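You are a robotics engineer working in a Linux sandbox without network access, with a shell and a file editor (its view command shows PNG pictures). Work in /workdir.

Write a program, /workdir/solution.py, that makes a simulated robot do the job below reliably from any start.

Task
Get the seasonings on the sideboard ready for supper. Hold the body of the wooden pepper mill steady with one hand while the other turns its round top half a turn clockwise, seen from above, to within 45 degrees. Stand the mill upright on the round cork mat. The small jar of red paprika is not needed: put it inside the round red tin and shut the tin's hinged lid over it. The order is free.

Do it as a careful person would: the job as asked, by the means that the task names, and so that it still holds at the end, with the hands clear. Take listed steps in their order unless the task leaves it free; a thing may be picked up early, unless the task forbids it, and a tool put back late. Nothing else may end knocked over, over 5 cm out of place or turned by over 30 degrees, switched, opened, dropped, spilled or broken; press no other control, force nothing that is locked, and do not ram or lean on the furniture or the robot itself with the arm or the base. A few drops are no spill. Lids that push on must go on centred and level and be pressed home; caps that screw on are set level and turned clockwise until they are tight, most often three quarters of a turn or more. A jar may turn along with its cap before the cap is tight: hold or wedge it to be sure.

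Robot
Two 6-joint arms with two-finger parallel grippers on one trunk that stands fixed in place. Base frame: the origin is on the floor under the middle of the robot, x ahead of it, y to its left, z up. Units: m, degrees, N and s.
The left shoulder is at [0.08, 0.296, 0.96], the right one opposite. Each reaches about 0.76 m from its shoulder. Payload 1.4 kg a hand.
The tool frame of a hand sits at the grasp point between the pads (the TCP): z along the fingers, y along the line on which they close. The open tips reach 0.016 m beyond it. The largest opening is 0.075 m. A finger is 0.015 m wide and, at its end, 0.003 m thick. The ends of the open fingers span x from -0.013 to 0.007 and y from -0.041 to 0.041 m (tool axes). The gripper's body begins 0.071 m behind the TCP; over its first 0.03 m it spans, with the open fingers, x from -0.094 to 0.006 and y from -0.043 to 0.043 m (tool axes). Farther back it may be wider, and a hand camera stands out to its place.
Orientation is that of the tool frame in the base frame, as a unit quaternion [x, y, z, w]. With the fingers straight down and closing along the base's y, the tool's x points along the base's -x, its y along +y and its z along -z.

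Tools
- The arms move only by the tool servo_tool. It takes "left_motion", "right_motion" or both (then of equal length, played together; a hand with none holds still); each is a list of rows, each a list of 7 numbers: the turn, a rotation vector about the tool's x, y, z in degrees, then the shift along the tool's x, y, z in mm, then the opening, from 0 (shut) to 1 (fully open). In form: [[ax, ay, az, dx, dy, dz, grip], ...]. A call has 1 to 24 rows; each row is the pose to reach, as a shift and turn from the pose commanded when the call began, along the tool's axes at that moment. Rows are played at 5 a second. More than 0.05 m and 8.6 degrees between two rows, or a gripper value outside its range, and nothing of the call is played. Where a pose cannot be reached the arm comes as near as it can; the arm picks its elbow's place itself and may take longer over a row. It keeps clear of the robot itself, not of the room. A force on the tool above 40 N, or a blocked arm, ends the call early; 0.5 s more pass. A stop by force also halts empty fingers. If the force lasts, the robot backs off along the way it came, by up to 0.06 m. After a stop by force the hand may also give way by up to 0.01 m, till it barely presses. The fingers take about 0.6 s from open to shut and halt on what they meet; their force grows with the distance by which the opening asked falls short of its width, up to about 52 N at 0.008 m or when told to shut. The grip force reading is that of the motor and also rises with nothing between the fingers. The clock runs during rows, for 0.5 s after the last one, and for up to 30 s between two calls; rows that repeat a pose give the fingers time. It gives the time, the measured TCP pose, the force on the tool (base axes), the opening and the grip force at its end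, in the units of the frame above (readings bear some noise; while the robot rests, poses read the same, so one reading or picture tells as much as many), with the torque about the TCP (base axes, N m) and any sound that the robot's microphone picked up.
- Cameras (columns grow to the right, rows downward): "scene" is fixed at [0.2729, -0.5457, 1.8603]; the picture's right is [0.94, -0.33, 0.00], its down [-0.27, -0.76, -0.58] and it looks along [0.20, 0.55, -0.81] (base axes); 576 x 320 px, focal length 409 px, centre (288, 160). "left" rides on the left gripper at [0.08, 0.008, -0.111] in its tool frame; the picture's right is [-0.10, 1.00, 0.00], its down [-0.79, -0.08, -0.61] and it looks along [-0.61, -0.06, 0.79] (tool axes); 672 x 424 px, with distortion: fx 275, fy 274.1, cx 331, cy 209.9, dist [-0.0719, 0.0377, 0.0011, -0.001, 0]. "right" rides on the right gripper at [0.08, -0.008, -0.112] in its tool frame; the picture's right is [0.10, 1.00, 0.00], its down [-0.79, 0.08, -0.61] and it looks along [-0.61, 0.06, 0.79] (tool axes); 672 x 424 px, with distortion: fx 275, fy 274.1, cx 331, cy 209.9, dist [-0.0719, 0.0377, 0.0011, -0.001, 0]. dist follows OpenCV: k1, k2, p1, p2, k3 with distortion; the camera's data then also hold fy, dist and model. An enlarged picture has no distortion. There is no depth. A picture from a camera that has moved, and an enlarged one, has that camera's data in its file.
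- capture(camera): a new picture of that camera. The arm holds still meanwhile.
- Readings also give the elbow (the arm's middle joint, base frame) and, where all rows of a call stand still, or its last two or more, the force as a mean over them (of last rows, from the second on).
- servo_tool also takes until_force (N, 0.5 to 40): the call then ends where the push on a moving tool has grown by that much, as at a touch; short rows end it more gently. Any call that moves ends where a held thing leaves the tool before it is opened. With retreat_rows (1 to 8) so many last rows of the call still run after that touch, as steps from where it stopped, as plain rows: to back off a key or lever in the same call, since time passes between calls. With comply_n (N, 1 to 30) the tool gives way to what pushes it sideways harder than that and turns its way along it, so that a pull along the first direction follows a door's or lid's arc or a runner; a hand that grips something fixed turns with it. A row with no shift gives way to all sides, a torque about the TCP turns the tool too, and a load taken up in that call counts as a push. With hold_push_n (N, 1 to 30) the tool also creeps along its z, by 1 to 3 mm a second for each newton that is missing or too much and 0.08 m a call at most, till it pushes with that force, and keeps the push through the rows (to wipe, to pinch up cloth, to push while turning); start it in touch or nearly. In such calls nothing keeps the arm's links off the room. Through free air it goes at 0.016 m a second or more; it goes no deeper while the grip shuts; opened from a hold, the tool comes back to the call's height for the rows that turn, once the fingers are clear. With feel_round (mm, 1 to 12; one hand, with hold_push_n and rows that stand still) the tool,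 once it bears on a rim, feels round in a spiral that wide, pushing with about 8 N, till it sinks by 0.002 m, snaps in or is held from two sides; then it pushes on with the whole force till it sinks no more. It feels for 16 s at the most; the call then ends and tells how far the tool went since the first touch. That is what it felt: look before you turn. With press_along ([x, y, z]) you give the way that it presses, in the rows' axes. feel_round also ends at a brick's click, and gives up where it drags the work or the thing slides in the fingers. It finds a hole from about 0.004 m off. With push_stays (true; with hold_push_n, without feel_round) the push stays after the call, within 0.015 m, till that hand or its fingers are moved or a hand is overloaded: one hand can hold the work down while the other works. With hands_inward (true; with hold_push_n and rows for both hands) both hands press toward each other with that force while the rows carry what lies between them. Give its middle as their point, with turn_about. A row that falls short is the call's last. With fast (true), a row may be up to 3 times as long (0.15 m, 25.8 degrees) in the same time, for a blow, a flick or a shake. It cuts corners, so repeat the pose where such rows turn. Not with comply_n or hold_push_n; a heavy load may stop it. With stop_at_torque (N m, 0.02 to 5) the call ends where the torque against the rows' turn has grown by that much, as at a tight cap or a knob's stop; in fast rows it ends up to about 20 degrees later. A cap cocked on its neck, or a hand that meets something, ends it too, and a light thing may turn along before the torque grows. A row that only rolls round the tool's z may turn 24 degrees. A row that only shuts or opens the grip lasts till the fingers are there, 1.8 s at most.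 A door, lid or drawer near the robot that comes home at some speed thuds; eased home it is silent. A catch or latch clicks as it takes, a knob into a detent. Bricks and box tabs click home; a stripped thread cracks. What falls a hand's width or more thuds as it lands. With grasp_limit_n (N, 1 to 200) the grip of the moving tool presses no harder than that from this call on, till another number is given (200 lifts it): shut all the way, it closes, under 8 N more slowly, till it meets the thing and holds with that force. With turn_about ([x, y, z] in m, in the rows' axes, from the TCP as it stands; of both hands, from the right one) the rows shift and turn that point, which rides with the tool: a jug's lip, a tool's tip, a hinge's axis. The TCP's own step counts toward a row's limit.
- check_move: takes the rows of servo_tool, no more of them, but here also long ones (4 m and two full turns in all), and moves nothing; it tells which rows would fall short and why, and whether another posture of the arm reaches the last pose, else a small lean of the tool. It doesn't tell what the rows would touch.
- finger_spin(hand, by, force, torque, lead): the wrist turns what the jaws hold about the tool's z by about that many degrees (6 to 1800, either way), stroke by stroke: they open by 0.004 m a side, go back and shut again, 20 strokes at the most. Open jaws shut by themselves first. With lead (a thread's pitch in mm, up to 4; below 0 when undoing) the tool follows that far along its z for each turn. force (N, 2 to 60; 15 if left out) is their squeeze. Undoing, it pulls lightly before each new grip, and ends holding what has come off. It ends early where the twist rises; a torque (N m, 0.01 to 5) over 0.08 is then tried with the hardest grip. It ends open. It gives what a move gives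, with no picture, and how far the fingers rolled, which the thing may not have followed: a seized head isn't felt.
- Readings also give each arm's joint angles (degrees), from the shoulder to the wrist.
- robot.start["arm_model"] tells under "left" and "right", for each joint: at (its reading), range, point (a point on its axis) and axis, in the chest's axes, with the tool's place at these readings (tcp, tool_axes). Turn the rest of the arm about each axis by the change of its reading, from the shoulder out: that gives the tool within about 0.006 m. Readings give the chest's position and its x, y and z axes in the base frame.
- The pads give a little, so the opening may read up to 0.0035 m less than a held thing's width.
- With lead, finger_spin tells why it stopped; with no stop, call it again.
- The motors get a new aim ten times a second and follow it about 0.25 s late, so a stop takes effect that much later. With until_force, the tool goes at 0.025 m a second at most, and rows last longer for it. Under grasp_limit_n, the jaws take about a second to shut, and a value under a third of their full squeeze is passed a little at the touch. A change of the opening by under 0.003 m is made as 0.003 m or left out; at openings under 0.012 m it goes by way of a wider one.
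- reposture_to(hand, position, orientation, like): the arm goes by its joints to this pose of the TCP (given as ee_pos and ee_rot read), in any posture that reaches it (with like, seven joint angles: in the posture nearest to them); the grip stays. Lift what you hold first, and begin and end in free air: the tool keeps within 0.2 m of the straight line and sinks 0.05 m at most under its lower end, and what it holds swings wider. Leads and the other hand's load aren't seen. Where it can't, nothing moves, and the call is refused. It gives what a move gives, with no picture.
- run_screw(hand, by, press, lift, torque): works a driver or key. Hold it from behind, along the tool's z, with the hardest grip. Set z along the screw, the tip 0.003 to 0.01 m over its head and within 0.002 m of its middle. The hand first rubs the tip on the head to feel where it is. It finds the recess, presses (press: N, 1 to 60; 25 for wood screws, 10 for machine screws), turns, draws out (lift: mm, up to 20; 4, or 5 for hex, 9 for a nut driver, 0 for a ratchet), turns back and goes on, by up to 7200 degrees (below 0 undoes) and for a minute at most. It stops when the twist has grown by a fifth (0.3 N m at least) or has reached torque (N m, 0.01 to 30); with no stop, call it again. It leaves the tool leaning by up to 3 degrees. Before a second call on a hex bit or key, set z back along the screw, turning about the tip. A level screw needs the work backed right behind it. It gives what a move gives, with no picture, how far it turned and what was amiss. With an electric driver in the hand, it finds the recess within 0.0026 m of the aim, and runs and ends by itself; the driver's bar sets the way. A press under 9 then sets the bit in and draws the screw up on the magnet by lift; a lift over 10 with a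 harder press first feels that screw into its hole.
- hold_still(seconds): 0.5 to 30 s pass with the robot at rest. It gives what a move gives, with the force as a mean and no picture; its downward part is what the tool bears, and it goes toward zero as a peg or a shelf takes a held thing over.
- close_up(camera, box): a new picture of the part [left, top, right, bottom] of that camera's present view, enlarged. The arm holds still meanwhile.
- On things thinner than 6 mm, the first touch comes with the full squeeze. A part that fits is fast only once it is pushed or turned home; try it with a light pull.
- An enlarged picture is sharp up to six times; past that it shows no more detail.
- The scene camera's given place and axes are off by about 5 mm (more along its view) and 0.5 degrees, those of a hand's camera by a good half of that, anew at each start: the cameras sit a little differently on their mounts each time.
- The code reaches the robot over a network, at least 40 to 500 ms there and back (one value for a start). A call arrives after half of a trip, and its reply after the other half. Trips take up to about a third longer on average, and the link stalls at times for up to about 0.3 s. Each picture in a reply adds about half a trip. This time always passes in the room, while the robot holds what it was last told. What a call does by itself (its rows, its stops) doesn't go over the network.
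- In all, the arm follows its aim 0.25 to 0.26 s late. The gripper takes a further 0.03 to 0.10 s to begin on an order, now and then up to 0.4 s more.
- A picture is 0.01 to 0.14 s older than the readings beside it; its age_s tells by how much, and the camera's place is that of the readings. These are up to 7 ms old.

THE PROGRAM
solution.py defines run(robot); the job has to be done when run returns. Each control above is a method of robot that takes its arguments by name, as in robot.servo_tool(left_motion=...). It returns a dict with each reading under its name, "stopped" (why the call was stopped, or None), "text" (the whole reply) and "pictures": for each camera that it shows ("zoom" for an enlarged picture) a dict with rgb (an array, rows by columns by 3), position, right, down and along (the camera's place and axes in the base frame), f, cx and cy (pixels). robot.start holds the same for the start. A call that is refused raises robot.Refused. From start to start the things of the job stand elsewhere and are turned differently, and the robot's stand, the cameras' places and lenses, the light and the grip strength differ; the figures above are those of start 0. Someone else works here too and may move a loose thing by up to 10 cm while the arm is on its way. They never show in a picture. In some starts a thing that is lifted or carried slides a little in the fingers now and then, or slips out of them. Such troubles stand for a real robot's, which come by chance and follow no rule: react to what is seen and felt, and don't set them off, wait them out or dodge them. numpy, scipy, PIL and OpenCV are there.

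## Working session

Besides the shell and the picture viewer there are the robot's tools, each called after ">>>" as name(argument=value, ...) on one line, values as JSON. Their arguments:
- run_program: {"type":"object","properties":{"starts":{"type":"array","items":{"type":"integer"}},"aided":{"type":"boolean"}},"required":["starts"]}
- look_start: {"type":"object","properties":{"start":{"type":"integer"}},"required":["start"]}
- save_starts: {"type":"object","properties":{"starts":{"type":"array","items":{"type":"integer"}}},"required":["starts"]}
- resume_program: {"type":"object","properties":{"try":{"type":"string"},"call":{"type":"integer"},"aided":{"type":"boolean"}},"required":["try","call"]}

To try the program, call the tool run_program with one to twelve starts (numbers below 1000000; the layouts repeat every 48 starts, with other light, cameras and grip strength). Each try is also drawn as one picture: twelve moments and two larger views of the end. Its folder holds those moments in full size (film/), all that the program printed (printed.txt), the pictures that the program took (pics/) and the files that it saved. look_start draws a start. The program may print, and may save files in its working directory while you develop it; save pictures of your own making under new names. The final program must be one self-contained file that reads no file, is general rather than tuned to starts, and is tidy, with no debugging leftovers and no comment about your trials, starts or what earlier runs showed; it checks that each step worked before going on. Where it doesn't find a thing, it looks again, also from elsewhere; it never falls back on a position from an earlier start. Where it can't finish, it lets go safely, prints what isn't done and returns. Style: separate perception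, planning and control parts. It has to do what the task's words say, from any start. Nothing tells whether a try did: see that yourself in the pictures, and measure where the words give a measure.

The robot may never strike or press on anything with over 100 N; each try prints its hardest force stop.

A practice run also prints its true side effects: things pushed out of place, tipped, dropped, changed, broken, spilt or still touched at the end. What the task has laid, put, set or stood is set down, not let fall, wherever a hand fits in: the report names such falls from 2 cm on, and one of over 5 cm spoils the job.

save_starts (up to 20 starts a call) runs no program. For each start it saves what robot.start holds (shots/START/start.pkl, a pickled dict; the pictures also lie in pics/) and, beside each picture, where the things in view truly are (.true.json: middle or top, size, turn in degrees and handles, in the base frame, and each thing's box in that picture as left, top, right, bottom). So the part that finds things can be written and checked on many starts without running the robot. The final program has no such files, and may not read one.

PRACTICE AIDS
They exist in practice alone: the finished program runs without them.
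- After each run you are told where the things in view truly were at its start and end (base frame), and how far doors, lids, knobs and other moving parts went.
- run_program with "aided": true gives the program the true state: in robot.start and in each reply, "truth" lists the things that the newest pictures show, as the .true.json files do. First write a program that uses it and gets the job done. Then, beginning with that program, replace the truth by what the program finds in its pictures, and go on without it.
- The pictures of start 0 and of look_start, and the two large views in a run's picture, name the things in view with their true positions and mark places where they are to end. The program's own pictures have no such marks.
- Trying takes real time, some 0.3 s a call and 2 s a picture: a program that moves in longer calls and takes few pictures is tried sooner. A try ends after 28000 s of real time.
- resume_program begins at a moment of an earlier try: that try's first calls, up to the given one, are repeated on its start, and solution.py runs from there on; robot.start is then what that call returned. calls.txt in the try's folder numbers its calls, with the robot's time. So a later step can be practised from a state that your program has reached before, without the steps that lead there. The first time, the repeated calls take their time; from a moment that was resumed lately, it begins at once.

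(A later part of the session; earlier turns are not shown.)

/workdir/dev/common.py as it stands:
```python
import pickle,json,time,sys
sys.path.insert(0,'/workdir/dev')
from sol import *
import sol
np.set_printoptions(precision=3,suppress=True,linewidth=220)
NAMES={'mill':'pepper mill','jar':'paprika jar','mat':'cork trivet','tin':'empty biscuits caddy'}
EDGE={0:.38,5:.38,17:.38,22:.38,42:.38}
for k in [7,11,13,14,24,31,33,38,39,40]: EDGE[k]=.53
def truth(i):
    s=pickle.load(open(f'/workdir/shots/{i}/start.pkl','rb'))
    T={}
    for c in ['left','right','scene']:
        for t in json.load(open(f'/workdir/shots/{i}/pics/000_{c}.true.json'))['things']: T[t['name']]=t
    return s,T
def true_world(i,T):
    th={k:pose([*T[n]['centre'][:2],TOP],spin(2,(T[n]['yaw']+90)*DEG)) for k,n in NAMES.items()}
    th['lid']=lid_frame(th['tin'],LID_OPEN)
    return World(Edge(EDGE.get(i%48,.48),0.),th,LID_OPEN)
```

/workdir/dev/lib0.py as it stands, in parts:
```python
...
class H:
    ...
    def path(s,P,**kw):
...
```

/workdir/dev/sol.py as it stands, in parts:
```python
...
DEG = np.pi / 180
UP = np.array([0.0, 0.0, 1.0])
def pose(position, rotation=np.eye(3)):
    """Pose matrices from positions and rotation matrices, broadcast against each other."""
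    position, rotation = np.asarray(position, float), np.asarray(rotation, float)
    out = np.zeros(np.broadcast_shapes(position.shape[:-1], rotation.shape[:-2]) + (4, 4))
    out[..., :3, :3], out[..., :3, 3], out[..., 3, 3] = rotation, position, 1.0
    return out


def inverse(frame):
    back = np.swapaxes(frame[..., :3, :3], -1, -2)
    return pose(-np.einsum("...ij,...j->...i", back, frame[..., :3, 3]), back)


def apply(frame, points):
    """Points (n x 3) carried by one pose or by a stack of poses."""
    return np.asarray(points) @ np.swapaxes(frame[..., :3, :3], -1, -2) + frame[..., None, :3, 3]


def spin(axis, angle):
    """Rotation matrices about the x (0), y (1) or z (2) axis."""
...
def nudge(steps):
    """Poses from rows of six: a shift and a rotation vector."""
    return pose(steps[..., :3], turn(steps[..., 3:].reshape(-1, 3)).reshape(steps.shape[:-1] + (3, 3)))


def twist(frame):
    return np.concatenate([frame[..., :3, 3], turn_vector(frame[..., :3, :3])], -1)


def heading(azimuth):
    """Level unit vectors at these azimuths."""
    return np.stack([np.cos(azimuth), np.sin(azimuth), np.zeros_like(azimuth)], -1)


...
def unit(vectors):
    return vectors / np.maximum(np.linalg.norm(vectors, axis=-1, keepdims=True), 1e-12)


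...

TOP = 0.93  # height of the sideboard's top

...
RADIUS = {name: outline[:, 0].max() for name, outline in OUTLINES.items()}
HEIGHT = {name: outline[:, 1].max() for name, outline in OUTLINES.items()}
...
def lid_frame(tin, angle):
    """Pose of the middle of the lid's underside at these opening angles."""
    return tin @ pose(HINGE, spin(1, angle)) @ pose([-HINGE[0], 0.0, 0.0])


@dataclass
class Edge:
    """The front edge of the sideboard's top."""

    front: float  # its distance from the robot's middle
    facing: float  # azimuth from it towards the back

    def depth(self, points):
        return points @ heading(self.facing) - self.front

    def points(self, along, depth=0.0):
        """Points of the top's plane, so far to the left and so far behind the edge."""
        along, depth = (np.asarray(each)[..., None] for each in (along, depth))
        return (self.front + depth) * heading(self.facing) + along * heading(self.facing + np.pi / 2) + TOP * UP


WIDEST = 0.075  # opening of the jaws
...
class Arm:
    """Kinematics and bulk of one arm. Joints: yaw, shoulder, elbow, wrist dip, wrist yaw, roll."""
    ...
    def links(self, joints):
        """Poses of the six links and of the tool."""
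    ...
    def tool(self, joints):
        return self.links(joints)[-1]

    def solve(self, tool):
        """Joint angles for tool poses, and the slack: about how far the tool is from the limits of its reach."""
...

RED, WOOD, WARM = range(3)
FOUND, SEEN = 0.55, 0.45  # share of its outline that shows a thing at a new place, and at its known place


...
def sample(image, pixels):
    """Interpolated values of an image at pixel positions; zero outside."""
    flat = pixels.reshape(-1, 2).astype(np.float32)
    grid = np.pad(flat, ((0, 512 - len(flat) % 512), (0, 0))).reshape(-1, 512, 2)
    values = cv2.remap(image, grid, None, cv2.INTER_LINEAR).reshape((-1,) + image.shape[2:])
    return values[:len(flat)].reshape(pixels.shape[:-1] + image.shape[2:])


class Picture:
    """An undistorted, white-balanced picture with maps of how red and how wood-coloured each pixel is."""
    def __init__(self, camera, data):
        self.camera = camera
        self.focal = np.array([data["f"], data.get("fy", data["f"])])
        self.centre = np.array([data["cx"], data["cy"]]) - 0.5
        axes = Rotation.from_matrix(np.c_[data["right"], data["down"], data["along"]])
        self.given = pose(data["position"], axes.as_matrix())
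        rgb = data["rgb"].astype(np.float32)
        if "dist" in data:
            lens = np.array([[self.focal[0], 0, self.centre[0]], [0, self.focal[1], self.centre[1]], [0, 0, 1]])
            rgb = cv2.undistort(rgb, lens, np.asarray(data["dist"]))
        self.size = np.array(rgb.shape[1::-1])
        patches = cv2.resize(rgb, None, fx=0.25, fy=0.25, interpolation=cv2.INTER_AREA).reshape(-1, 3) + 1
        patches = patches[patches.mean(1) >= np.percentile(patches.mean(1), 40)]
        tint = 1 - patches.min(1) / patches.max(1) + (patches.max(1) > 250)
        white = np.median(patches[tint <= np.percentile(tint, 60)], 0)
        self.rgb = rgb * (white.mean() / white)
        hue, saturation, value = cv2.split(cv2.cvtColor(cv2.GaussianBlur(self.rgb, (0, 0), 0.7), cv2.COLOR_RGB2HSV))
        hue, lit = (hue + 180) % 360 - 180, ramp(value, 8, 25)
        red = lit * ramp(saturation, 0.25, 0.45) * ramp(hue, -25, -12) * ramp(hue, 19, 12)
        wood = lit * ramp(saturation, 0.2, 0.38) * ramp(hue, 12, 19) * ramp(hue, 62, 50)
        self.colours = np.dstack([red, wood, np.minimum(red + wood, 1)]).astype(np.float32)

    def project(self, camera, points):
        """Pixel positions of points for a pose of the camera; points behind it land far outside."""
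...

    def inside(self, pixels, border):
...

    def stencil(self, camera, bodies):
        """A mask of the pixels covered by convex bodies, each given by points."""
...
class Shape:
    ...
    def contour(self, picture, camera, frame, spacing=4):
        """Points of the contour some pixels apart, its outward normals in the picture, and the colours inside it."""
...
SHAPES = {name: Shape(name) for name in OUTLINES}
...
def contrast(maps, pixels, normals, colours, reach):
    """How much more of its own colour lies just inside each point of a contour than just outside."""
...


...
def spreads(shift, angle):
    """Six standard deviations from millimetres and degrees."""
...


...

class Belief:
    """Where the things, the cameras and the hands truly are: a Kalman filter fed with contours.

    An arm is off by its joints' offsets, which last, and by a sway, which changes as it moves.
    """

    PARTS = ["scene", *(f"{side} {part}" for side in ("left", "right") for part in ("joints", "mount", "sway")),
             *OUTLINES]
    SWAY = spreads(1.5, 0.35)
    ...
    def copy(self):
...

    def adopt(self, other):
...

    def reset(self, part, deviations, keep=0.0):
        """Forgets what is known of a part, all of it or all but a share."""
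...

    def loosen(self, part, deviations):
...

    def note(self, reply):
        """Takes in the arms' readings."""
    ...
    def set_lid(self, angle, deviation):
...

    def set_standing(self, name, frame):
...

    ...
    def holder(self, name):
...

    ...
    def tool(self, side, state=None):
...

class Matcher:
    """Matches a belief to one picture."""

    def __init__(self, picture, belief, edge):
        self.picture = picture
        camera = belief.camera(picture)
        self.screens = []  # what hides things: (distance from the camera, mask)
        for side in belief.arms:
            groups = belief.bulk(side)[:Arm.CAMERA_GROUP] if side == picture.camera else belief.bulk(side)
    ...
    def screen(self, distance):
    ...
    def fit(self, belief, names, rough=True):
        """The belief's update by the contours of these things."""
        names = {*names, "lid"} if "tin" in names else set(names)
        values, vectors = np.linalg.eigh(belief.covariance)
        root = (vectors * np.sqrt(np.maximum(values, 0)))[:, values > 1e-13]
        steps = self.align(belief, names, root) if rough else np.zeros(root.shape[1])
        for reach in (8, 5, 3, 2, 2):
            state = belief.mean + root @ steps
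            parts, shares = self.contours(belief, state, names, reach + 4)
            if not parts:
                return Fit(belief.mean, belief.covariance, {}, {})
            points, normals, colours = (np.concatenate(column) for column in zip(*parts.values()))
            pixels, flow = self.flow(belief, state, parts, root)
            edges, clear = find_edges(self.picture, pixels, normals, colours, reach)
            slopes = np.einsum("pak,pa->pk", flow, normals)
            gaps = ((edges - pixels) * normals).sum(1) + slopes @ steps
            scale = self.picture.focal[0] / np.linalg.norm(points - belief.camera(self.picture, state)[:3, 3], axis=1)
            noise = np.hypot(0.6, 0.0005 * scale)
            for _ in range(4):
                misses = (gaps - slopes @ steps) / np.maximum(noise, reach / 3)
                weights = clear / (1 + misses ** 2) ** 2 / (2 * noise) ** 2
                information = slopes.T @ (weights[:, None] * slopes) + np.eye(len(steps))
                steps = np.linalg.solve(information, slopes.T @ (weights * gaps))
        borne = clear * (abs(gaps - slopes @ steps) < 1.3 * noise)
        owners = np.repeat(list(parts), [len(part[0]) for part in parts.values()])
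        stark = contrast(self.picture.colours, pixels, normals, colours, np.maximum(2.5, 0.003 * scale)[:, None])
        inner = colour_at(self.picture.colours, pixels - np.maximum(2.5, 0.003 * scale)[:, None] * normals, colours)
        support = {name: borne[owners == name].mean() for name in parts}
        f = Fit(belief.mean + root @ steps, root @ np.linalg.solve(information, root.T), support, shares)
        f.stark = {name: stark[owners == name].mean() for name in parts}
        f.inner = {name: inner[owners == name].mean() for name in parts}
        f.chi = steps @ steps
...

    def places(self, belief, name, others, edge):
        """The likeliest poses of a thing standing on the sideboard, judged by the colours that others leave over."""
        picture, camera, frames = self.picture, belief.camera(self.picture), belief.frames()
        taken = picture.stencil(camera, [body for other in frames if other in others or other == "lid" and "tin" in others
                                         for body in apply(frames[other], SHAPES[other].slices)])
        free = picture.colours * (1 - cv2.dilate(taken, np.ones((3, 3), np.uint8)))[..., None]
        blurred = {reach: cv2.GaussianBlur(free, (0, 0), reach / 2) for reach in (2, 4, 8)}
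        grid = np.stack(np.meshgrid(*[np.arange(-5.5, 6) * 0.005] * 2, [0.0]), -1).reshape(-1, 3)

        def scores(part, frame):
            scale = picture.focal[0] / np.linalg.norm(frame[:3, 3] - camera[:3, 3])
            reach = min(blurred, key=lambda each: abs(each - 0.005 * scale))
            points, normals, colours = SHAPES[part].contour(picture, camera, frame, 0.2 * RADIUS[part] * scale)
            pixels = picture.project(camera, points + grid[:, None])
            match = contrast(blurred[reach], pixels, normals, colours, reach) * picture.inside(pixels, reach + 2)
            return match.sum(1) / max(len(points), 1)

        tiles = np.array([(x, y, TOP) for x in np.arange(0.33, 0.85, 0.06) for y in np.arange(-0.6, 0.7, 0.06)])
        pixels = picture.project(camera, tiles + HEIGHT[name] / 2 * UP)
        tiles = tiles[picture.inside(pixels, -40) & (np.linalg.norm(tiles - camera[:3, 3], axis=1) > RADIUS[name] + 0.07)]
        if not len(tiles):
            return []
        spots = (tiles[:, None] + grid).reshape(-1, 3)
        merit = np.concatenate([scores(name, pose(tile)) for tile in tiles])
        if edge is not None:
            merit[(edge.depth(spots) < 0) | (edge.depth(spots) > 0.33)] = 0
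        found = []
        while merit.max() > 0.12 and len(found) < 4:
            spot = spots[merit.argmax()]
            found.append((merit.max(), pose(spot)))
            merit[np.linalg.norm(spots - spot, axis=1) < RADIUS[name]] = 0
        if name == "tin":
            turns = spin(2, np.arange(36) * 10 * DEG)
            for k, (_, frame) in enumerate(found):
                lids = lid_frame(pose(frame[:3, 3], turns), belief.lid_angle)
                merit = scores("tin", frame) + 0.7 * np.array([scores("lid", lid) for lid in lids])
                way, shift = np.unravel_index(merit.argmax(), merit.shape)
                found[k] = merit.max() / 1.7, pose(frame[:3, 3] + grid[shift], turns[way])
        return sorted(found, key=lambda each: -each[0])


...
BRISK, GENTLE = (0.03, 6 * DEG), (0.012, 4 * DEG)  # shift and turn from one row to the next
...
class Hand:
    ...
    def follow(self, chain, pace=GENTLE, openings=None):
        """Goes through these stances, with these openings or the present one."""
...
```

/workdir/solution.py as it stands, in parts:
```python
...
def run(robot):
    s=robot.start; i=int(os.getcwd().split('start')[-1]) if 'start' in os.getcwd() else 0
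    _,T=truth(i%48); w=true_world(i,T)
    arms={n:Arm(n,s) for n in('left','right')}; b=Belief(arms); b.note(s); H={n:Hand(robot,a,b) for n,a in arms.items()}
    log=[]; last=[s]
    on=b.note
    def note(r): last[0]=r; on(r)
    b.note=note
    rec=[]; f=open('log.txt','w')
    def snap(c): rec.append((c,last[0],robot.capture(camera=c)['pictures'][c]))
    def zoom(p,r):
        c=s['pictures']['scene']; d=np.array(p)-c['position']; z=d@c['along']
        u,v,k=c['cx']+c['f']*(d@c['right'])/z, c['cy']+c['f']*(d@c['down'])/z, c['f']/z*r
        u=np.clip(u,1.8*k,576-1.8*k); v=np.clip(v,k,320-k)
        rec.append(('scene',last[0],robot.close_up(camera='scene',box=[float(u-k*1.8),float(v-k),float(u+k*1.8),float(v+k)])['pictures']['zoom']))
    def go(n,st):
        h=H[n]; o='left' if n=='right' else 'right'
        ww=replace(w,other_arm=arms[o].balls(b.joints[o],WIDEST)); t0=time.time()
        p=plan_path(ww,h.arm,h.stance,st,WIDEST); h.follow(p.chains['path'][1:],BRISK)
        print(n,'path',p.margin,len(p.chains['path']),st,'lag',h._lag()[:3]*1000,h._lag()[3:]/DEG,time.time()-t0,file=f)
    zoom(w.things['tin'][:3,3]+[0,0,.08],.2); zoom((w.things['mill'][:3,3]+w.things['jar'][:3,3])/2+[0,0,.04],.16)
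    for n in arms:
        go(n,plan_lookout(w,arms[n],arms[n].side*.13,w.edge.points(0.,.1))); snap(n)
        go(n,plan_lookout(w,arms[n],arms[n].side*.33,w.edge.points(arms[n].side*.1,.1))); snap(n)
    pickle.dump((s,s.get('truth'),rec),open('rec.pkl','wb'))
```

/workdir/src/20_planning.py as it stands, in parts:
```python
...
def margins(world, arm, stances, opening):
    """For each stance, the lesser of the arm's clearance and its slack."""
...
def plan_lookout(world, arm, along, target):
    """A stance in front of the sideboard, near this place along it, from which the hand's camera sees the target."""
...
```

```bash
cd /workdir; python - <<'E'
p=open('/workdir/src/10_perception.py').read()
p=p.replace('''RED, WOOD, WARM = range(3)
FOUND, SEEN = 0.55, 0.45  # share of its outline that shows a thing at a new place, and at its known place
''','''RED, WOOD = range(2)
# How well a picture must bear out a thing's contour at a new place; at its known place a fifth less will do.
CONVINCING = {"tin": 0.68, "lid": 0.6, "mat": 0.7, "mill": 0.66, "jar": 0.48}
''').replace("np.dstack([red, wood, np.minimum(red + wood, 1)])","np.dstack([red, wood])")
a=p.index("@dataclass\nclass Fit"); b=p.index("class Belief")
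p=p[:a]+p[b:]
p=p.replace('''class Matcher:''','''@dataclass
class Fit:
    """The outcome of matching the belief to one picture."""

    belief: Belief
    surprise: float  # squared size of the belief's change, in standard deviations
    quality: dict  # thing: how well the picture bears out the part of its contour that is in view
    visible: dict  # thing: that part's share

    def shows(self, name, new=False):
        return (self.surprise < 50 and self.visible.get(name, 0) > (0.4 if new else 0.25)
                and self.quality[name] > CONVINCING[name] * (1 if new else 0.8))


class Matcher:''')
a=p.index("        borne = clear"); b=p.index("    def places(")
p=p[:a]+'''        borne = (clear * (abs(gaps - slopes @ steps) < 1.3 * noise)
                 + contrast(self.picture.colours, pixels, normals, colours, np.maximum(2.5, 0.003 * scale)[:, None])) / 2
        owners = np.repeat(list(parts), [len(part[0]) for part in parts.values()])
        after = belief.copy()
        after.mean, after.covariance = belief.mean + root @ steps, root @ np.linalg.solve(information, root.T)
        return Fit(after, steps @ steps, {name: borne[owners == name].mean() for name in parts}, shares)

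'''+p[b:]
p=p.replace('''        names = {*names, "lid"} if "tin" in names else set(names)
''','').replace("return Fit(belief.mean, belief.covariance, {}, {})","return Fit(belief, 0.0, {}, {})")
a=p.index("    def places(")
p=p[:a]+'''    def places(self, belief, name, others, edge):
        """The likeliest poses of a thing standing on the sideboard, judged by the colours that others leave over."""
        picture, camera, frames = self.picture, belief.camera(self.picture), belief.frames()
        taken = picture.stencil(camera, [body for other in others for body in apply(frames[other], SHAPES[other].slices)])
        free = picture.colours * (1 - cv2.dilate(taken, np.ones((3, 3), np.uint8)))[..., None]
        blurred = {reach: cv2.GaussianBlur(free, (0, 0), reach / 2) for reach in (2, 4, 8)}
        grid = np.stack(np.meshgrid(*[np.arange(-5.5, 6) * 0.005] * 2, [0.0]), -1).reshape(-1, 3)

        def scores(part, frame):
            scale = picture.focal[0] / np.linalg.norm(frame[:3, 3] - camera[:3, 3])
            reach = min(blurred, key=lambda each: abs(each - 0.005 * scale))
            points, normals, colours = SHAPES[part].contour(picture, camera, frame, 0.2 * RADIUS[part] * scale)
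            pixels = picture.project(camera, points + grid[:, None])
            match = contrast(blurred[reach], pixels, normals, colours, reach) * picture.inside(pixels, reach + 2)
            return match.sum(1) / max(len(points), 1)

        tiles = np.array([(x, y, TOP) for x in np.arange(0.33, 0.85, 0.06) for y in np.arange(-0.6, 0.7, 0.06)])
        tiles = tiles[picture.inside(picture.project(camera, tiles + HEIGHT[name] / 2 * UP), -60)
                      & (np.linalg.norm(tiles - camera[:3, 3], axis=1) > RADIUS[name] + 0.05)]
        if edge is not None:
            tiles = tiles[abs(edge.depth(tiles) - 0.15) < 0.19]
        if not len(tiles):
            return []
        spots = (tiles[:, None] + grid).reshape(-1, 3)
        merit = np.concatenate([scores(name, pose(tile)) for tile in tiles])
        found = []
        while merit.max() > 0.12 and len(found) < 4:
            spot = spots[merit.argmax()]
            found.append((merit.max(), pose(spot)))
            merit[np.linalg.norm(spots - spot, axis=1) < RADIUS[name]] = 0
        if name == "tin":
            azimuths, bodies, found = np.arange(36) * 10 * DEG, found, []
            for _, body in bodies:
                lids = lid_frame(pose(body[:3, 3], spin(2, azimuths)), belief.lid_angle)
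                merit = scores("tin", body) + 0.7 * np.array([scores("lid", lid) for lid in lids])
                for _ in range(3):
                    way, shift = np.unravel_index(merit.argmax(), merit.shape)
                    found.append((merit.max(), pose(body[:3, 3] + grid[shift], spin(2, azimuths[way]))))
                    merit[np.cos(azimuths - azimuths[way]) > 0.8] = -1
        return [frame for _, frame in sorted(found, key=lambda each: -each[0])[:5]]

    def lid_angles(self, belief):
        """The lid's opening angles, the likeliest first."""
        picture, camera, angles = self.picture, belief.camera(self.picture), np.arange(0, 106, 5) * DEG
        maps, merit = cv2.GaussianBlur(picture.colours, (0, 0), 1.5), []
        for lid in lid_frame(belief.frames()["tin"], angles):
            points, normals, colours = SHAPES["lid"].contour(picture, camera, lid)
            merit.append(contrast(maps, picture.project(camera, points), normals, colours, 3).mean())
        return angles[np.argsort(merit)[::-1]]

    def edge_merit(self, belief, edges):
        """How clearly the picture shows the upper and the lower border of the sideboard's apron at these edges."""
        picture, camera = self.picture, belief.camera(self.picture)
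        hidden = self.screen(np.inf) | picture.stencil(camera, [body for name, frame in belief.frames().items()
                                                                for body in apply(frame, SHAPES[name].slices)])
        free = cv2.erode(np.pad(1 - hidden[8:-8, 8:-8], 8), np.ones((7, 7), np.uint8))
        shade = np.log(cv2.GaussianBlur(picture.rgb[..., 2], (0, 0), 1.0) + 20)
        merit, along = 0.0, np.arange(-0.45, 0.6, 0.015)
        for drop, step in ((0.0, 0.05), (APRON, 0.2)):
            lines = picture.project(camera, Edge(edges[:, :1], edges[:, 1:]).points(along) - drop * UP)
            normals = unit(np.gradient(lines, axis=1))[..., ::-1] * [1, -1]
            change = abs(sample(shade, lines + 1.5 * normals) - sample(shade, lines - 1.5 * normals))
            shown = sample(free, lines) * ((drop == 0) | (edges[:, :1] > camera[0, 3] + 0.03))
            merit += (np.tanh(change / step) * shown).sum(1) / (shown.sum(1) + 10)
        return merit


class Sight:
    """Takes pictures and keeps the belief up to date with them."""

    def __init__(self, robot, belief):
        self.robot, self.belief, self.edge = robot, belief, None
        self.scene = Picture("scene", robot.start["pictures"]["scene"])
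        self.mounts = {side: inverse(belief.tools[side]) @ Picture(side, robot.start["pictures"][side]).given
                       for side in belief.arms}
        self.edges = np.stack(np.meshgrid(np.arange(0.3, 0.65, 0.002), np.arange(-6, 6.1, 0.5) * DEG), -1).reshape(-1, 2)
        self.edge_merits = {}
        self.matcher = None  # of the latest picture

    def look(self, camera, *wanted):
        """Takes a picture and tells which things it shows; the wanted ones are searched for all over it."""
        picture = Picture(camera, self.robot.capture(camera=camera)["pictures"][camera])
        if camera in self.mounts:
            self.belief.tools[camera] = picture.given @ inverse(self.mounts[camera])
        return self.interpret(picture, wanted)

    def look_closely(self, point, *wanted):
        """The same with the scene camera's enlarged picture of what lies round a point."""
        scale = self.scene.focal[0] / np.linalg.norm(point - self.scene.given[:3, 3])
        half = np.minimum(0.18 * scale / self.scene.size[1], 0.5) * self.scene.size
        middle = np.clip(self.scene.project(self.scene.given, point[None])[0], half, self.scene.size - half)
        reply = self.robot.close_up(camera="scene", box=np.r_[middle - half, middle + half].tolist())
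        return self.interpret(Picture("scene", reply["pictures"]["zoom"]), wanted)

    def interpret(self, picture, wanted):
        belief = self.belief
        self.matcher = Matcher(picture, belief, self.edge)
        for name in belief.anchors:
            belief.loosen(name, Belief.HELD if belief.holder(name) else spreads([0.4, 0.4, 0], 0))
        fit = self.matcher.fit(belief, belief.frames())
        seen = {name for name in fit.visible if fit.shows(name)}
        missing = {name for name, share in fit.visible.items() if share > 0.45} - seen
        if seen:
            belief.adopt((fit if len(seen) == len(fit.visible) else self.matcher.fit(belief, seen)).belief)
        if "tin" in seen and "lid" not in seen and "lid" in (*missing, *wanted):
            seen |= self._find_lid()
        if "lid" in missing - seen or "tin" not in seen:
            seen -= {"tin", "lid"}
        for name in ("tin", "mat", "mill", "jar"):
            if name not in seen and not belief.holder(name) and (name in (*missing, *wanted) or name == "tin" and "lid" in (
                    *missing, *wanted)):
                seen |= self._find(name, seen)
        return seen

    def _adopt_best(self, trials, names):
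        fits = [fit for fit in (self.matcher.fit(trial, names, rough=False) for trial in trials)
                if all(fit.shows(name, new=True) for name in names)]
        if not fits:
            return set()
        self.belief.adopt(max(fits, key=lambda fit: sum((fit.quality[name] - 0.4) * fit.visible[name]
                                                        for name in names)).belief)
        return names

    def _find(self, name, seen):
        trials = []
        for frame in self.matcher.places(self.belief, name, seen, self.edge):
            trials.append(self.belief.copy())
            trials[-1].set_standing(name, frame)
        return self._adopt_best(trials, {"tin", "lid"} if name == "tin" else {name})

    def _find_lid(self):
        trials = []
        for angle in self.matcher.lid_angles(self.belief)[:3]:
            trials.append(self.belief.copy())
            trials[-1].set_lid(angle, 5 * DEG)
        return self._adopt_best(trials, {"lid"})

    def weigh_edge(self):
        """Lets the latest picture, in place of its camera's earlier one, have a say in where the front edge is."""
        camera = self.matcher.picture.camera
        self.edge_merits[camera] = self.matcher.edge_merit(self.belief, self.edges) * (0.5 if camera == "scene" else 1)
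        merit = sum(self.edge_merits.values())
        for parent, _ in self.belief.anchors.values():
            merit = merit - (abs(Edge(*self.edges.T).depth(parent[:3, 3]) - 0.15) > 0.15)
        self.edge = Edge(*self.edges[merit.argmax()])


'''
open('/workdir/src/10_perception.py','w').write(p)
t=open('/workdir/src/05_things.py').read()
t=t.replace("TOP = 0.93  # height of the sideboard's top","TOP, APRON = 0.93, 0.07  # height of the sideboard's top, and its thickness")
t=t.replace("return points @ heading(self.facing) - self.front","return (points * heading(self.facing)).sum(-1) - self.front")
t=t.replace('''        along, depth = (np.asarray(each)[..., None] for each in (along, depth))
        return (self.front + depth) * heading''','''        along, ahead = (np.asarray(each)[..., None] for each in (along, self.front + depth))
        return ahead * heading''')
open('/workdir/src/05_things.py','w').write(t)
E
cat src/*.py > dev/sol.py; cd dev; cat > p6.py <<'E'
from common import *
import glob,types
def cases():
    for r in sorted(glob.glob('/workdir/runs/009*/rec.pkl')+glob.glob('/workdir/runs/010*/rec.pkl')):
        s,_,rec=pickle.load(open(r,'rb')); yield int(r.split('start')[1].split('/')[0]),s,[('scene',s,s['pictures']['scene'])]+[x for x in rec if x[0]!='scene']
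    for i in range(48):
        s,_=truth(i); yield i,s,[('scene',s,s['pictures']['scene'])]
for k,(i,s,rec) in enumerate(cases()):
    if k%2!=int(sys.argv[1]): continue
    _,T=truth(i%48); w=true_world(i,T)
    arms={n:Arm(n,s) for n in('left','right')}; b=Belief(arms); b.note(s); S=Sight(types.SimpleNamespace(start=s),b)
    for j,(c,o,p) in enumerate(rec):
        b.note(o); t0=time.time(); seen=S.interpret(Picture(c,p),[n for n in NAMES if n not in b.anchors]); t1=time.time(); S.weigh_edge(); F=b.frames()
        err={n:round(np.linalg.norm(F[n][:3,3]-w.things[n][:3,3])*1e3) for n in F}
        if len(rec)>1 or len(F)<5 or max(err.values())>30 or abs(S.edge.front-w.edge.front)>.015:
            print(i,c,' '.join(f"{n}{'*' if n in seen else ''}:{e}" for n,e in err.items()),'edge %d %.1f'%((S.edge.front-w.edge.front)*1e3,S.edge.facing/DEG),'%.1f %.1f'%(t1-t0,time.time()-t1),flush=True)
E
export OMP_NUM_THREADS=1 OPENBLAS_NUM_THREADS=1; time (python p6.py 0 > a.txt & python p6.py 1 > b.txt; wait); cat a.txt b.txt
```

```text
33 scene tin*:5 mat*:3 mill*:5 jar*:4 lid*:5 edge -7 -2.5 4.5 0.3
33 left tin*:11 mat*:12 mill*:12 jar*:11 lid:10 edge 10 -0.5 0.4 0.3
33 right tin*:13 mat*:15 mill*:14 jar*:14 lid*:14 edge 12 0.0 0.3 0.2
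33 left tin*:14 mat*:17 mill*:16 jar*:16 lid*:15 edge 14 0.0 0.3 0.2
33 right tin*:16 mat*:18 mill*:17 jar*:17 lid*:16 edge 16 0.0 0.3 0.3
59 scene tin*:13 mat*:17 mill*:15 jar*:14 lid*:13 edge 16 -0.5 4.5 0.2
59 left tin*:14 mat:20 mill*:18 jar*:16 lid*:15 edge 16 -0.5 0.5 0.2
59 left tin*:15 mat*:21 mill*:18 jar*:17 lid*:15 edge 16 -0.5 0.3 0.2
59 right tin*:14 mat*:20 mill*:17 jar*:15 lid*:14 edge 14 -0.5 0.6 0.2
59 right tin*:14 mat*:20 mill*:17 jar*:15 lid*:14 edge 14 -0.5 0.3 0.2
74 scene mat*:2 mill*:1 jar*:1 edge 0 0.0 3.7 0.2
74 left mat*:2 mill*:2 jar*:1 edge 0 0.0 1.4 0.2
74 left mat*:3 mill*:3 jar*:3 tin*:6 lid*:7 edge -1 0.0 1.3 0.2
74 right mat*:2 mill*:3 jar*:3 tin*:6 lid*:6 edge 0 0.0 0.4 0.2
74 right mat*:6 mill*:8 jar*:8 tin*:14 lid*:14 edge -1 0.0 0.3 0.2
83 scene mat*:5 mill*:5 jar*:6 edge -3 -0.5 5.5 0.3
83 left mat*:7 mill*:7 jar*:7 tin*:7 lid*:7 edge 6 0.0 1.6 0.2
83 left mat*:8 mill*:8 jar*:7 tin*:8 lid*:7 edge 8 -0.5 0.3 0.3
83 right mat*:10 mill*:10 jar*:10 tin*:11 lid:11 edge 8 0.0 0.5 0.2
83 right mat*:12 mill*:12 jar*:13 tin*:14 lid*:15 edge 10 0.5 0.3 0.2
7 scene mat*:13 mill*:9 jar*:8 edge 0 0.5 4.3 0.3
9 scene tin*:1 mat*:4 mill*:3 lid*:1 edge -5 0.0 5.4 0.2
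11 scene mill*:5 edge 4 -1.0 4.6 0.3
21 scene tin*:18 mat*:18 mill*:18 jar*:18 lid*:17 edge 20 0.5 4.1 0.3
23 scene tin*:12 mat*:9 mill*:12 jar*:12 lid*:12 edge -23 -2.5 4.0 0.2
25 scene tin*:8 mat*:10 mill*:10 jar*:9 lid*:8 edge -55 0.0 4.5 0.2
27 scene tin*:9 mat*:21 mill*:15 jar*:14 lid*:9 edge -131 -1.5 4.9 0.3
31 scene mat*:3 mill*:6 jar*:5 edge 4 0.5 4.6 0.3
48 scene tin*:5 mat*:9 mill*:7 jar*:6 lid*:6 edge 0 -1.0 3.8 0.5
48 left tin*:14 mat*:23 mill*:20 jar*:18 lid*:14 edge 16 -0.5 0.5 0.3
48 left tin*:11 mat*:14 mill*:13 jar*:12 lid*:11 edge 10 -0.5 0.3 0.3
48 right tin*:12 mat*:14 mill*:13 jar*:13 lid*:12 edge 14 0.0 0.6 0.2
48 right tin*:11 mat*:14 mill*:13 jar*:13 lid*:12 edge 14 -0.5 0.3 0.2
70 scene tin*:14 mat*:9 mill*:11 jar*:10 lid*:14 edge -9 -0.5 3.9 0.2
70 left tin*:3 mat*:3 mill*:3 jar:3 lid*:3 edge 0 0.0 0.4 0.2
70 left tin*:5 mat*:5 mill*:4 jar*:5 lid*:5 edge 2 0.0 0.3 0.2
70 right tin*:4 mat*:4 mill*:3 jar*:4 lid*:5 edge 2 0.0 0.6 0.2
70 right tin*:4 mat*:3 mill*:3 jar:4 lid*:4 edge 2 -0.5 0.2 0.2
78 scene tin*:17 mat*:10 mill*:12 jar*:11 lid*:16 edge 2 0.0 4.9 0.4
78 left tin*:5 mat*:2 mill*:2 jar*:2 lid:5 edge 0 -0.5 0.8 0.2
78 left tin*:6 mat*:2 mill*:3 jar*:4 lid*:6 edge -3 -0.5 0.4 0.2
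78 right tin*:9 mat*:6 mill*:7 jar*:8 lid*:8 edge -1 -0.5 0.5 0.2
78 right tin*:18 mat*:13 mill*:15 jar*:15 lid*:17 edge -1 -0.5 0.3 0.2
12 scene tin*:18 mat*:15 mill*:16 jar*:18 lid*:18 edge 18 1.0 4.7 0.4
16 scene tin*:10 mat*:12 jar*:11 lid*:9 edge -13 -0.5 4.0 0.4
20 scene tin*:5 mill*:8 jar*:8 lid*:7 edge 0 0.5 5.5 0.4
24 scene mat*:15 mill*:12 jar*:11 edge 8 -0.5 5.7 0.3
28 scene tin*:14 mat*:23 mill*:18 jar*:17 lid*:12 edge 16 5.5 4.3 0.2
30 scene tin*:24 mat*:31 mill*:29 jar*:30 lid*:24 edge 24 -1.0 4.3 0.5
34 scene tin*:17 mat*:9 mill*:11 jar*:11 lid*:17 edge -33 2.5 5.2 0.4
real	2m34.407s
user	4m54.708s
sys	0m6.771s
```

```bash
cd /workdir; python - <<'E'
s=open('/workdir/solution.py').read()
a=s.index("    zoom(w.things['tin']"); b=s.index("    pickle.dump")
s=s[:a]+'''    for n in arms:
        st=plan_lookout(w,arms[n],arms[n].side*.15,w.edge.points(0.,.1))+[0.03,0,-.02,0,0,0]; go(n,st); snap(n); h=H[n]
        for d,pace in [([0,.05,0,.1,0,0],BRISK),([0,-.05,0,-.1,0,0],BRISK),([0,.05,0,.1,0,0],(.006,.02)),([0,-.05,0,-.1,0,0],(.006,.02)),([0,0,.04,0,0,0],GENTLE),([0,0,-.03,0,0,0],GENTLE),([-.06,0,0,0,0,0],GENTLE),([0,0,0,.3,0,0],GENTLE),([0,0,0,-.3,0,0],GENTLE),([0,0,0,0,0,.3],GENTLE),([0,0,0,0,0,-.3],GENTLE),([0,0,0,0,.2,0],GENTLE),([0,0,0,0,-.2,0],GENTLE)]:
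            h.follow(st+d,BRISK); h.follow(st,pace); snap(n)
        go(n,plan_lookout(w,arms[n],arms[n].side*.33,w.edge.points(arms[n].side*.1,.1))); snap(n)
'''+s[b:]
open('/workdir/solution.py','w').write(s)
E
cat > dev/p7.py <<'E'
from common import *
for r in sys.argv[1:]:
    s,_,rec=pickle.load(open(f'/workdir/runs/{r}/rec.pkl','rb')); i=int(r.split('start')[1]); _,T=truth(i%48); w=true_world(i,T)
    arms={n:Arm(n,s) for n in('left','right')}; b=Belief(arms); b.note(s)
    for n in NAMES: b.set_standing(n,w.things[n]); b.reset(n,spreads(.3,[0,0,.3]))
    for c,o,p in rec:
        if c=='scene': continue
        b.note(o); b.reset(c+' mount',spreads(0,0)); b.reset(c+' sway',spreads(0,0)); b.loosen(c+' joints',np.full(6,2*DEG))
        pic=Picture(c,p); f=Matcher(pic,b,None).fit(b,b.frames()); b.adopt(f.belief); sl=b.slot[c+' joints']
        E=b.tool(c)-b.tools[c]
        print(c,(b.joints[c]/DEG).round(1),(b.mean[sl]/DEG).round(1),'dTCP',(E[:3,3]*1e3).round(1),'%.2f'%min(f.quality.values()))
    print((np.sqrt(np.diag(b.covariance)[sl])/DEG).round(2))
E
```

```text
(no output)
```

>>> run_program(starts=[78], aided=true)

```text
start 78: the program ran to its end; ended at 79 s after 86 calls; force stops 0; side effects: none; picture: runs/011_start78/film.png
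truly, at the start (base frame, m): pepper mill middle [0.621, 0.16, 0.963], turned -160.0 degrees; pepper mill top middle [0.621, 0.16, 1.013], turned to -0.0 degrees (shut 0.0, open 360.0); cork trivet middle [0.559, 0.391, 0.937], turned -96.0 degrees; paprika jar middle [0.605, 0.083, 0.967], turned -138.0 degrees; empty biscuits caddy middle [0.551, -0.228, 0.98], turned -7.0 degrees; empty biscuits caddy lid middle [0.563, -0.131, 1.101], turned to 105.0 degrees (shut 0.0, open 105.0); wine cooler dial middle [0.515, 0.457, 0.812], turned to 70.0 degrees (shut 0.0, open 140.0)
truly, at the end (base frame, m): pepper mill middle [0.621, 0.16, 0.963], turned -160.0 degrees; pepper mill top middle [0.621, 0.16, 1.013], turned to -0.0 degrees (shut 0.0, open 360.0); cork trivet middle [0.559, 0.391, 0.937], turned -96.0 degrees; paprika jar middle [0.605, 0.083, 0.967], turned -138.0 degrees; empty biscuits caddy middle [0.551, -0.228, 0.98], turned -7.0 degrees; empty biscuits caddy lid middle [0.563, -0.131, 1.101], turned to 105.0 degrees (shut 0.0, open 105.0); wine cooler dial middle [0.515, 0.457, 0.812], turned to 70.0 degrees (shut 0.0, open 140.0); radio volume dial middle [0.765, 0.502, 1.045], turned to 0.0 degrees (shut 0.0, open 140.0); flared glass vase middle [0.75, -0.14, 1.03], turned -90.0 degrees
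truly, parts that move: pepper mill top turns from 0 (shut) to 360 (open) degrees: -0 at the start, -0 to -0 on the way, -0 at the end; empty biscuits caddy lid turns from 0 (shut) to 105 (open) degrees: 105 at the start, 105 to 105 on the way, 105 at the end; wine cooler dial turns from 0 (shut) to 140 (open) degrees: 70 at the start, 70 to 70 on the way, 70 at the end; radio volume dial turns from 0 (shut) to 140 (open) degrees: 0 at the start, 0 to 0 on the way, 0 at the end
```

```bash
cd /workdir/dev; OMP_NUM_THREADS=1 python p7.py 011_start78
```

```text
left [-23.3 -11.4 109.5  33.2  -0.7   0.6] [-0.8  0.4 -0.7  2.3  2.7  0.1] dTCP [-3.3  5.  -3.7] 0.59
left [-23.3 -12.1 109.9  33.1  -1.2   1.2] [-0.7  0.4 -0.8  2.4  2.6  0.2] dTCP [-3.7  4.8 -3.2] 0.54
left [-23.5 -11.7 108.8  32.9  -1.2   1. ] [-1.2  0.5 -0.7  2.3  2.8  0.1] dTCP [-4.1  2.6 -3.9] 0.63
left [-23.4 -12.3 109.5  33.2  -1.2   1. ] [-0.8  0.5 -0.9  2.5  2.6  0.2] dTCP [-3.5  4.6 -3.3] 0.59
left [-23.7 -11.4 108.4  32.8  -1.    0.8] [-1.1  0.6 -0.9  2.5  2.7  0.1] dTCP [-3.7  2.8 -3.6] 0.61
left [-23.6 -11.7 109.   33.5  -1.    0.9] [-1.1  0.6 -1.   2.5  2.8  0.1] dTCP [-4.   2.9 -3.3] 0.61
left [-23.5 -11.8 109.9  32.4  -1.    0.9] [-1.1  0.5 -0.9  2.5  2.7  0.1] dTCP [-4.1  3.1 -3.3] 0.51
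left [-23.5 -12.1 109.5  33.3  -0.9   0.7] [-1.1  0.5 -0.9  2.5  2.8  0.1] dTCP [-4.1  3.  -3.2] 0.56
left [-23.5 -11.5 108.8  33.1  -1.    0.6] [-1.1  0.6 -1.   2.6  2.8  0.1] dTCP [-4.3  3.1 -3.5] 0.66
left [-23.1 -11.8 109.1  32.9  -1.5   1.4] [-0.8  0.5 -0.9  2.6  2.6  0.2] dTCP [-3.6  4.6 -3.3] 0.63
left [-23.8 -11.8 109.2  32.9  -0.8   1.3] [-1.1  0.6 -1.1  2.7  2.7  0.2] dTCP [-4.1  3.  -3. ] 0.58
left [-23.3 -11.8 109.2  32.9  -1.2   0.8] [-0.9  0.5 -1.   2.6  2.9 -0. ] dTCP [-3.8  4.2 -3. ] 0.67
left [-23.5 -11.6 108.5  33.8  -0.9   0.9] [-0.9  0.5 -1.   2.7  2.7  0.1] dTCP [-3.8  4.3 -3.1] 0.64
left [-23.3 -12.6 110.   32.5  -1.2   0.9] [-0.9  0.5 -1.1  2.8  2.7  0.1] dTCP [-3.8  4.2 -2.7] 0.65
left [ 20.5 -14.3 103.1  56.  -37.9  41.2] [-0.4  0.3 -0.5  1.9  1.6 -0.2] dTCP [-4.7  0.2 -3.6] 0.66
right [ 24.  -11.2 108.5  33.9   0.4  -0.2] [ 0.9 -5.1  2.4 -2.9 -0.7  3.3] dTCP [-8.7  3.  21.8] 0.76
right [ 23.3 -11.8 108.3  33.1   1.1  -0.7] [ 1.2 -5.4  2.8 -3.3 -0.8  3.2] dTCP [-10.    4.2  21.7] 0.72
right [ 23.  -12.5 110.   33.5   1.6  -1.4] [ 0.9 -5.5  2.9 -3.2 -0.6  3.1] dTCP [-9.5  2.8 20.6] 0.80
right [ 23.7 -11.  108.   33.    0.9  -0.8] [ 1.2 -5.4  2.9 -3.3 -0.8  3.2] dTCP [-10.1   4.4  21.7] 0.78
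right [ 23.2 -12.6 109.9  33.5   1.4  -1.2] [ 0.9 -5.4  3.  -3.3 -0.6  3.1] dTCP [-9.1  2.9 20.8] 0.77
right [ 23.5 -11.5 108.5  33.5   1.3  -1. ] [ 0.9 -5.3  2.8 -3.3 -0.6  3.1] dTCP [-9.1  2.8 21.3] 0.78
right [ 23.1 -12.2 109.5  32.6   1.4  -1. ] [ 1.2 -5.4  2.9 -3.2 -0.7  3.2] dTCP [-10.    4.1  21.5] 0.79
right [ 23.4 -12.1 109.5  33.6   0.9  -0.6] [ 1.2 -5.5  3.  -3.3 -0.8  3.2] dTCP [-10.    3.8  20.8] 0.77
right [ 23.  -11.7 108.7  33.2   2.   -1.4] [ 0.9 -5.4  2.9 -3.3 -0.6  3.1] dTCP [-9.2  2.9 21.4] 0.79
right [ 23.4 -11.5 108.6  33.4   1.1  -0.8] [ 1.1 -5.4  2.9 -3.3 -0.8  3.2] dTCP [-9.8  3.9 21.2] 0.78
right [ 23.  -11.7 108.9  33.1   1.8  -0.7] [ 0.9 -5.4  2.9 -3.3 -0.6  3.2] dTCP [-9.3  2.7 21.3] 0.75
right [ 23.4 -12.  109.2  33.    1.   -1.3] [ 1.2 -5.4  2.9 -3.3 -0.8  3.1] dTCP [-10.    4.   21.4] 0.77
right [ 23.3 -11.7 108.4  33.7   1.2  -1.2] [ 1.1 -5.4  2.8 -3.2 -0.7  3.1] dTCP [-9.8  4.  21.5] 0.80
right [ 23.2 -12.3 109.3  33.    1.4  -1.1] [ 1.1 -5.4  2.9 -3.3 -0.7  3.1] dTCP [-9.7  3.4 21.4] 0.77
right [-20.3 -14.8 104.2  54.9  37.5 -40.5] [-3.3 -3.6  1.  -1.4  2.1 -0.7] dTCP [ -6.2 -10.3  16.5] 0.75
[0.19 0.35 0.59 0.55 0.22 0.22]
```

```bash
cd /workdir; python - <<'E'
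s=open('/workdir/solution.py').read()
a=s.index("    for n in arms:\n        st=plan_lookout"); b=s.index("    pickle.dump")
s=s[:a]+'''    rng=np.random.default_rng(i)
    for n in arms:
        h=H[n]; k=0; sd=arms[n].side; sts=[]
        while len(sts)<16:
            p=w.edge.points(sd*rng.uniform(-.02,.45),rng.uniform(-.16,.08))+rng.uniform(.06,.2)*UP
            tg=w.edge.points(rng.uniform(-.1,.2),.12); st=np.r_[p,np.arctan2(*(tg-p)[1::-1])+rng.uniform(-.2,.2),rng.uniform(20,55)*DEG,rng.uniform(-.3,.3)]
            if margins(w,arms[n],st[None],WIDEST)[0]>.045 and abs(st[3])<1.3: sts.append(st)
        for st in sorted(sts,key=lambda x:x[1]*sd): go(n,st); snap(n)
        go(n,plan_lookout(w,arms[n],arms[n].side*.33,w.edge.points(arms[n].side*.1,.1))); snap(n)
'''+s[b:]
s=s.replace("    def go(n,st):","    for n in arms: H[n].follow(H[n].stance-[.06,0,0,0,0,0])\n    def go(n,st):")
open('/workdir/solution.py','w').write(s)
E
cat > dev/p8.py <<'E'
from common import *
from scipy.optimize import least_squares
import os
for r in sys.argv[1:]:
  fn=f'/workdir/runs/{r}/cams.pkl'
  s,_,rec=pickle.load(open(f'/workdir/runs/{r}/rec.pkl','rb')); i=int(r.split('start')[1]); _,T=truth(i%48); w=true_world(i,T)
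  arms={n:Arm(n,s) for n in('left','right')}
  if not os.path.exists(fn):
    b=Belief(arms); b.note(s); D=[]
    for n in NAMES: b.set_standing(n,w.things[n]); b.reset(n,spreads(.3,[0,0,.3]))
    for c,o,p in rec:
        if c=='scene': continue
        b.note(o); b.reset(c+' sway',spreads(4,1)); pic=Picture(c,p); m=Matcher(pic,b,None); f=m.fit(b,b.frames())
        if not f.quality or max(f.quality.values())<.7: print('skip'); continue
        b.adopt(f.belief)
        t=b.copy()
        for n in NAMES: t.reset(n,spreads(.3,[0,0,.3]))
        t.reset(c+' joints',np.zeros(6)); t.mean[t.slot[c+' joints']]=b.mean[b.slot[c+' joints']]
        t.reset(c+' sway',np.zeros(6)); t.mean[t.slot[c+' sway']]=b.mean[b.slot[c+' sway']]
        t.reset(c+' mount',spreads(20,4)); t.mean[t.slot[c+' mount']]=b.mean[b.slot[c+' mount']]
        f=m.fit(t,b.frames(),False); sl=t.slot[c+' mount']
        D.append((c,b.joints[c],pic.given,f.belief.camera(pic),f.belief.covariance[sl,sl]))
    pickle.dump(D,open(fn,'wb'))
  D=pickle.load(open(fn,'rb'))
  for side,arm in arms.items():
    d=[x for x in D if x[0]==side]; q,G,C,P=(np.array([x[k] for x in d]) for k in(1,2,3,4))
    W=np.linalg.inv(np.linalg.cholesky(P+np.diag(spreads(.6,.1)**2)))
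    L=arm.links(q); masses=[(1,[0,0,.13],1.),(2,[.12,0,.05],1.),(3,[.04,0,.04],.5),(6,[-.04,0,-.12],.7)]
    ax=[2,1,1,1,2,0]; tau=np.zeros_like(q)
    for j in range(6):
        for l,c,mm in masses:
            if l>=j: tau[:,j]+=(np.cross(apply(L[l],np.array([c]))[:,0]-L[j][:,:3,3],[0,0,-9.8*mm])*L[j][:,:3,ax[j]]).sum(1)
    sig=dict(off=np.full(6,3*DEG),mount=spreads([4,4,8],.4),base=spreads(8,1),sag=np.array([0,.3,.3,1,2,3])*DEG,gain=np.full(6,.03),sign=np.array([0,.3,.3,.5,.5,.5])*DEG)
    for use in [[],['base'],['sag'],['gain'],['sign']]:
        keys=['off','mount']+use
        def res(u,full=False):
            x={k:np.zeros(6) for k in sig}; x.update({k:u[6*j:6*j+6]*sig[k] for j,k in enumerate(keys)})
            B=pose(arm.base)@nudge(x['base'])@pose(-arm.base)
            cam=B@arm.tool(q+x['off']+x['sag']*tau+x['gain']*(q-q.mean(0))+x['sign']*np.tanh(tau*20))@inverse(arm.tool(q))@G@nudge(x['mount'])
            e=twist(inverse(cam)@C)
            return (x,e) if full else np.r_[np.einsum('nij,nj->ni',W,e).ravel(),u]
        o=least_squares(res,np.zeros(6*len(keys)),loss='soft_l1',f_scale=2); x,e=res(o.x,True)
        print(r,side,len(q),use,'cost %.0f'%(2*o.cost),'off',(x['off']/DEG).round(1),'mnt',(x['mount']/spreads(1,1)).round(1),*[(x[k]/(spreads(1,1) if k=='base' else .01 if k=='gain' else DEG)).round(1) for k in use],'med',(np.median(abs(e),0)/spreads(1,1)).round(1) if not use else '')
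E
```

```text
(no output)
```

>>> run_program(starts=[78,48], aided=true)

```text
start 78: the program ran to its end; ended at 69 s after 70 calls; force stops 0; side effects: none; picture: runs/012_start78/film.png
truly, at the start (base frame, m): pepper mill middle [0.621, 0.16, 0.963], turned -160.0 degrees; pepper mill top middle [0.621, 0.16, 1.013], turned to -0.0 degrees (shut 0.0, open 360.0); cork trivet middle [0.559, 0.391, 0.937], turned -96.0 degrees; paprika jar middle [0.605, 0.083, 0.967], turned -138.0 degrees; empty biscuits caddy middle [0.551, -0.228, 0.98], turned -7.0 degrees; empty biscuits caddy lid middle [0.563, -0.131, 1.101], turned to 105.0 degrees (shut 0.0, open 105.0); wine cooler dial middle [0.515, 0.457, 0.812], turned to 70.0 degrees (shut 0.0, open 140.0)
truly, at the end (base frame, m): pepper mill middle [0.621, 0.16, 0.963], turned -160.0 degrees; pepper mill top middle [0.621, 0.16, 1.013], turned to -0.0 degrees (shut 0.0, open 360.0); cork trivet middle [0.559, 0.391, 0.937], turned -96.0 degrees; paprika jar middle [0.605, 0.083, 0.967], turned -138.0 degrees; empty biscuits caddy middle [0.551, -0.228, 0.98], turned -7.0 degrees; empty biscuits caddy lid middle [0.563, -0.131, 1.101], turned to 105.0 degrees (shut 0.0, open 105.0); wine cooler dial middle [0.515, 0.457, 0.812], turned to 70.0 degrees (shut 0.0, open 140.0); radio volume dial middle [0.765, 0.502, 1.045], turned to 0.0 degrees (shut 0.0, open 140.0); flared glass vase middle [0.75, -0.14, 1.03], turned -90.0 degrees
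truly, parts that move: pepper mill top turns from 0 (shut) to 360 (open) degrees: -0 at the start, -0 to -0 on the way, -0 at the end; empty biscuits caddy lid turns from 0 (shut) to 105 (open) degrees: 105 at the start, 105 to 105 on the way, 105 at the end; wine cooler dial turns from 0 (shut) to 140 (open) degrees: 70 at the start, 70 to 70 on the way, 70 at the end; radio volume dial turns from 0 (shut) to 140 (open) degrees: 0 at the start, 0 to 0 on the way, 0 at the end

start 48: the program ran to its end; ended at 81 s after 70 calls; force stops 0; side effects: none; picture: runs/012_start48/film.png
truly, at the start (base frame, m): pepper mill middle [0.444, 0.166, 0.963], turned -25.0 degrees; pepper mill top middle [0.444, 0.166, 1.013], turned to 0.0 degrees (shut 0.0, open 360.0); cork trivet middle [0.483, 0.334, 0.937], turned 167.0 degrees; paprika jar middle [0.569, 0.001, 0.967], turned -93.0 degrees; empty biscuits caddy middle [0.468, -0.256, 0.98], turned -130.0 degrees; empty biscuits caddy lid middle [0.543, -0.318, 1.101], turned to 105.0 degrees (shut 0.0, open 105.0); wine cooler dial middle [0.415, 0.457, 0.812], turned to 70.0 degrees (shut 0.0, open 140.0); wire bottle carrier middle [0.72, 0.175, 1.104], turned -90.0 degrees; flared glass vase middle [0.65, -0.14, 1.03], turned -90.0 degrees
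truly, at the end (base frame, m): pepper mill middle [0.444, 0.166, 0.963], turned -25.0 degrees; pepper mill top middle [0.444, 0.166, 1.013], turned to 0.0 degrees (shut 0.0, open 360.0); cork trivet middle [0.483, 0.334, 0.937], turned 167.0 degrees; paprika jar middle [0.569, 0.001, 0.967], turned -93.0 degrees; empty biscuits caddy middle [0.468, -0.256, 0.98], turned -130.0 degrees; empty biscuits caddy lid middle [0.543, -0.318, 1.101], turned to 105.0 degrees (shut 0.0, open 105.0); wine cooler dial middle [0.415, 0.457, 0.812], turned to 70.0 degrees (shut 0.0, open 140.0); radio volume dial middle [0.665, 0.502, 1.045], turned to 0.0 degrees (shut 0.0, open 140.0); flared glass vase middle [0.65, -0.14, 1.03], turned -90.0 degrees
truly, parts that move: pepper mill top turns from 0 (shut) to 360 (open) degrees: 0 at the start, 0 to 0 on the way, 0 at the end; empty biscuits caddy lid turns from 0 (shut) to 105 (open) degrees: 105 at the start, 105 to 105 on the way, 105 at the end; wine cooler dial turns from 0 (shut) to 140 (open) degrees: 70 at the start, 70 to 70 on the way, 70 at the end; radio volume dial turns from 0 (shut) to 140 (open) degrees: 0 at the start, 0 to 0 on the way, 0 at the end
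```

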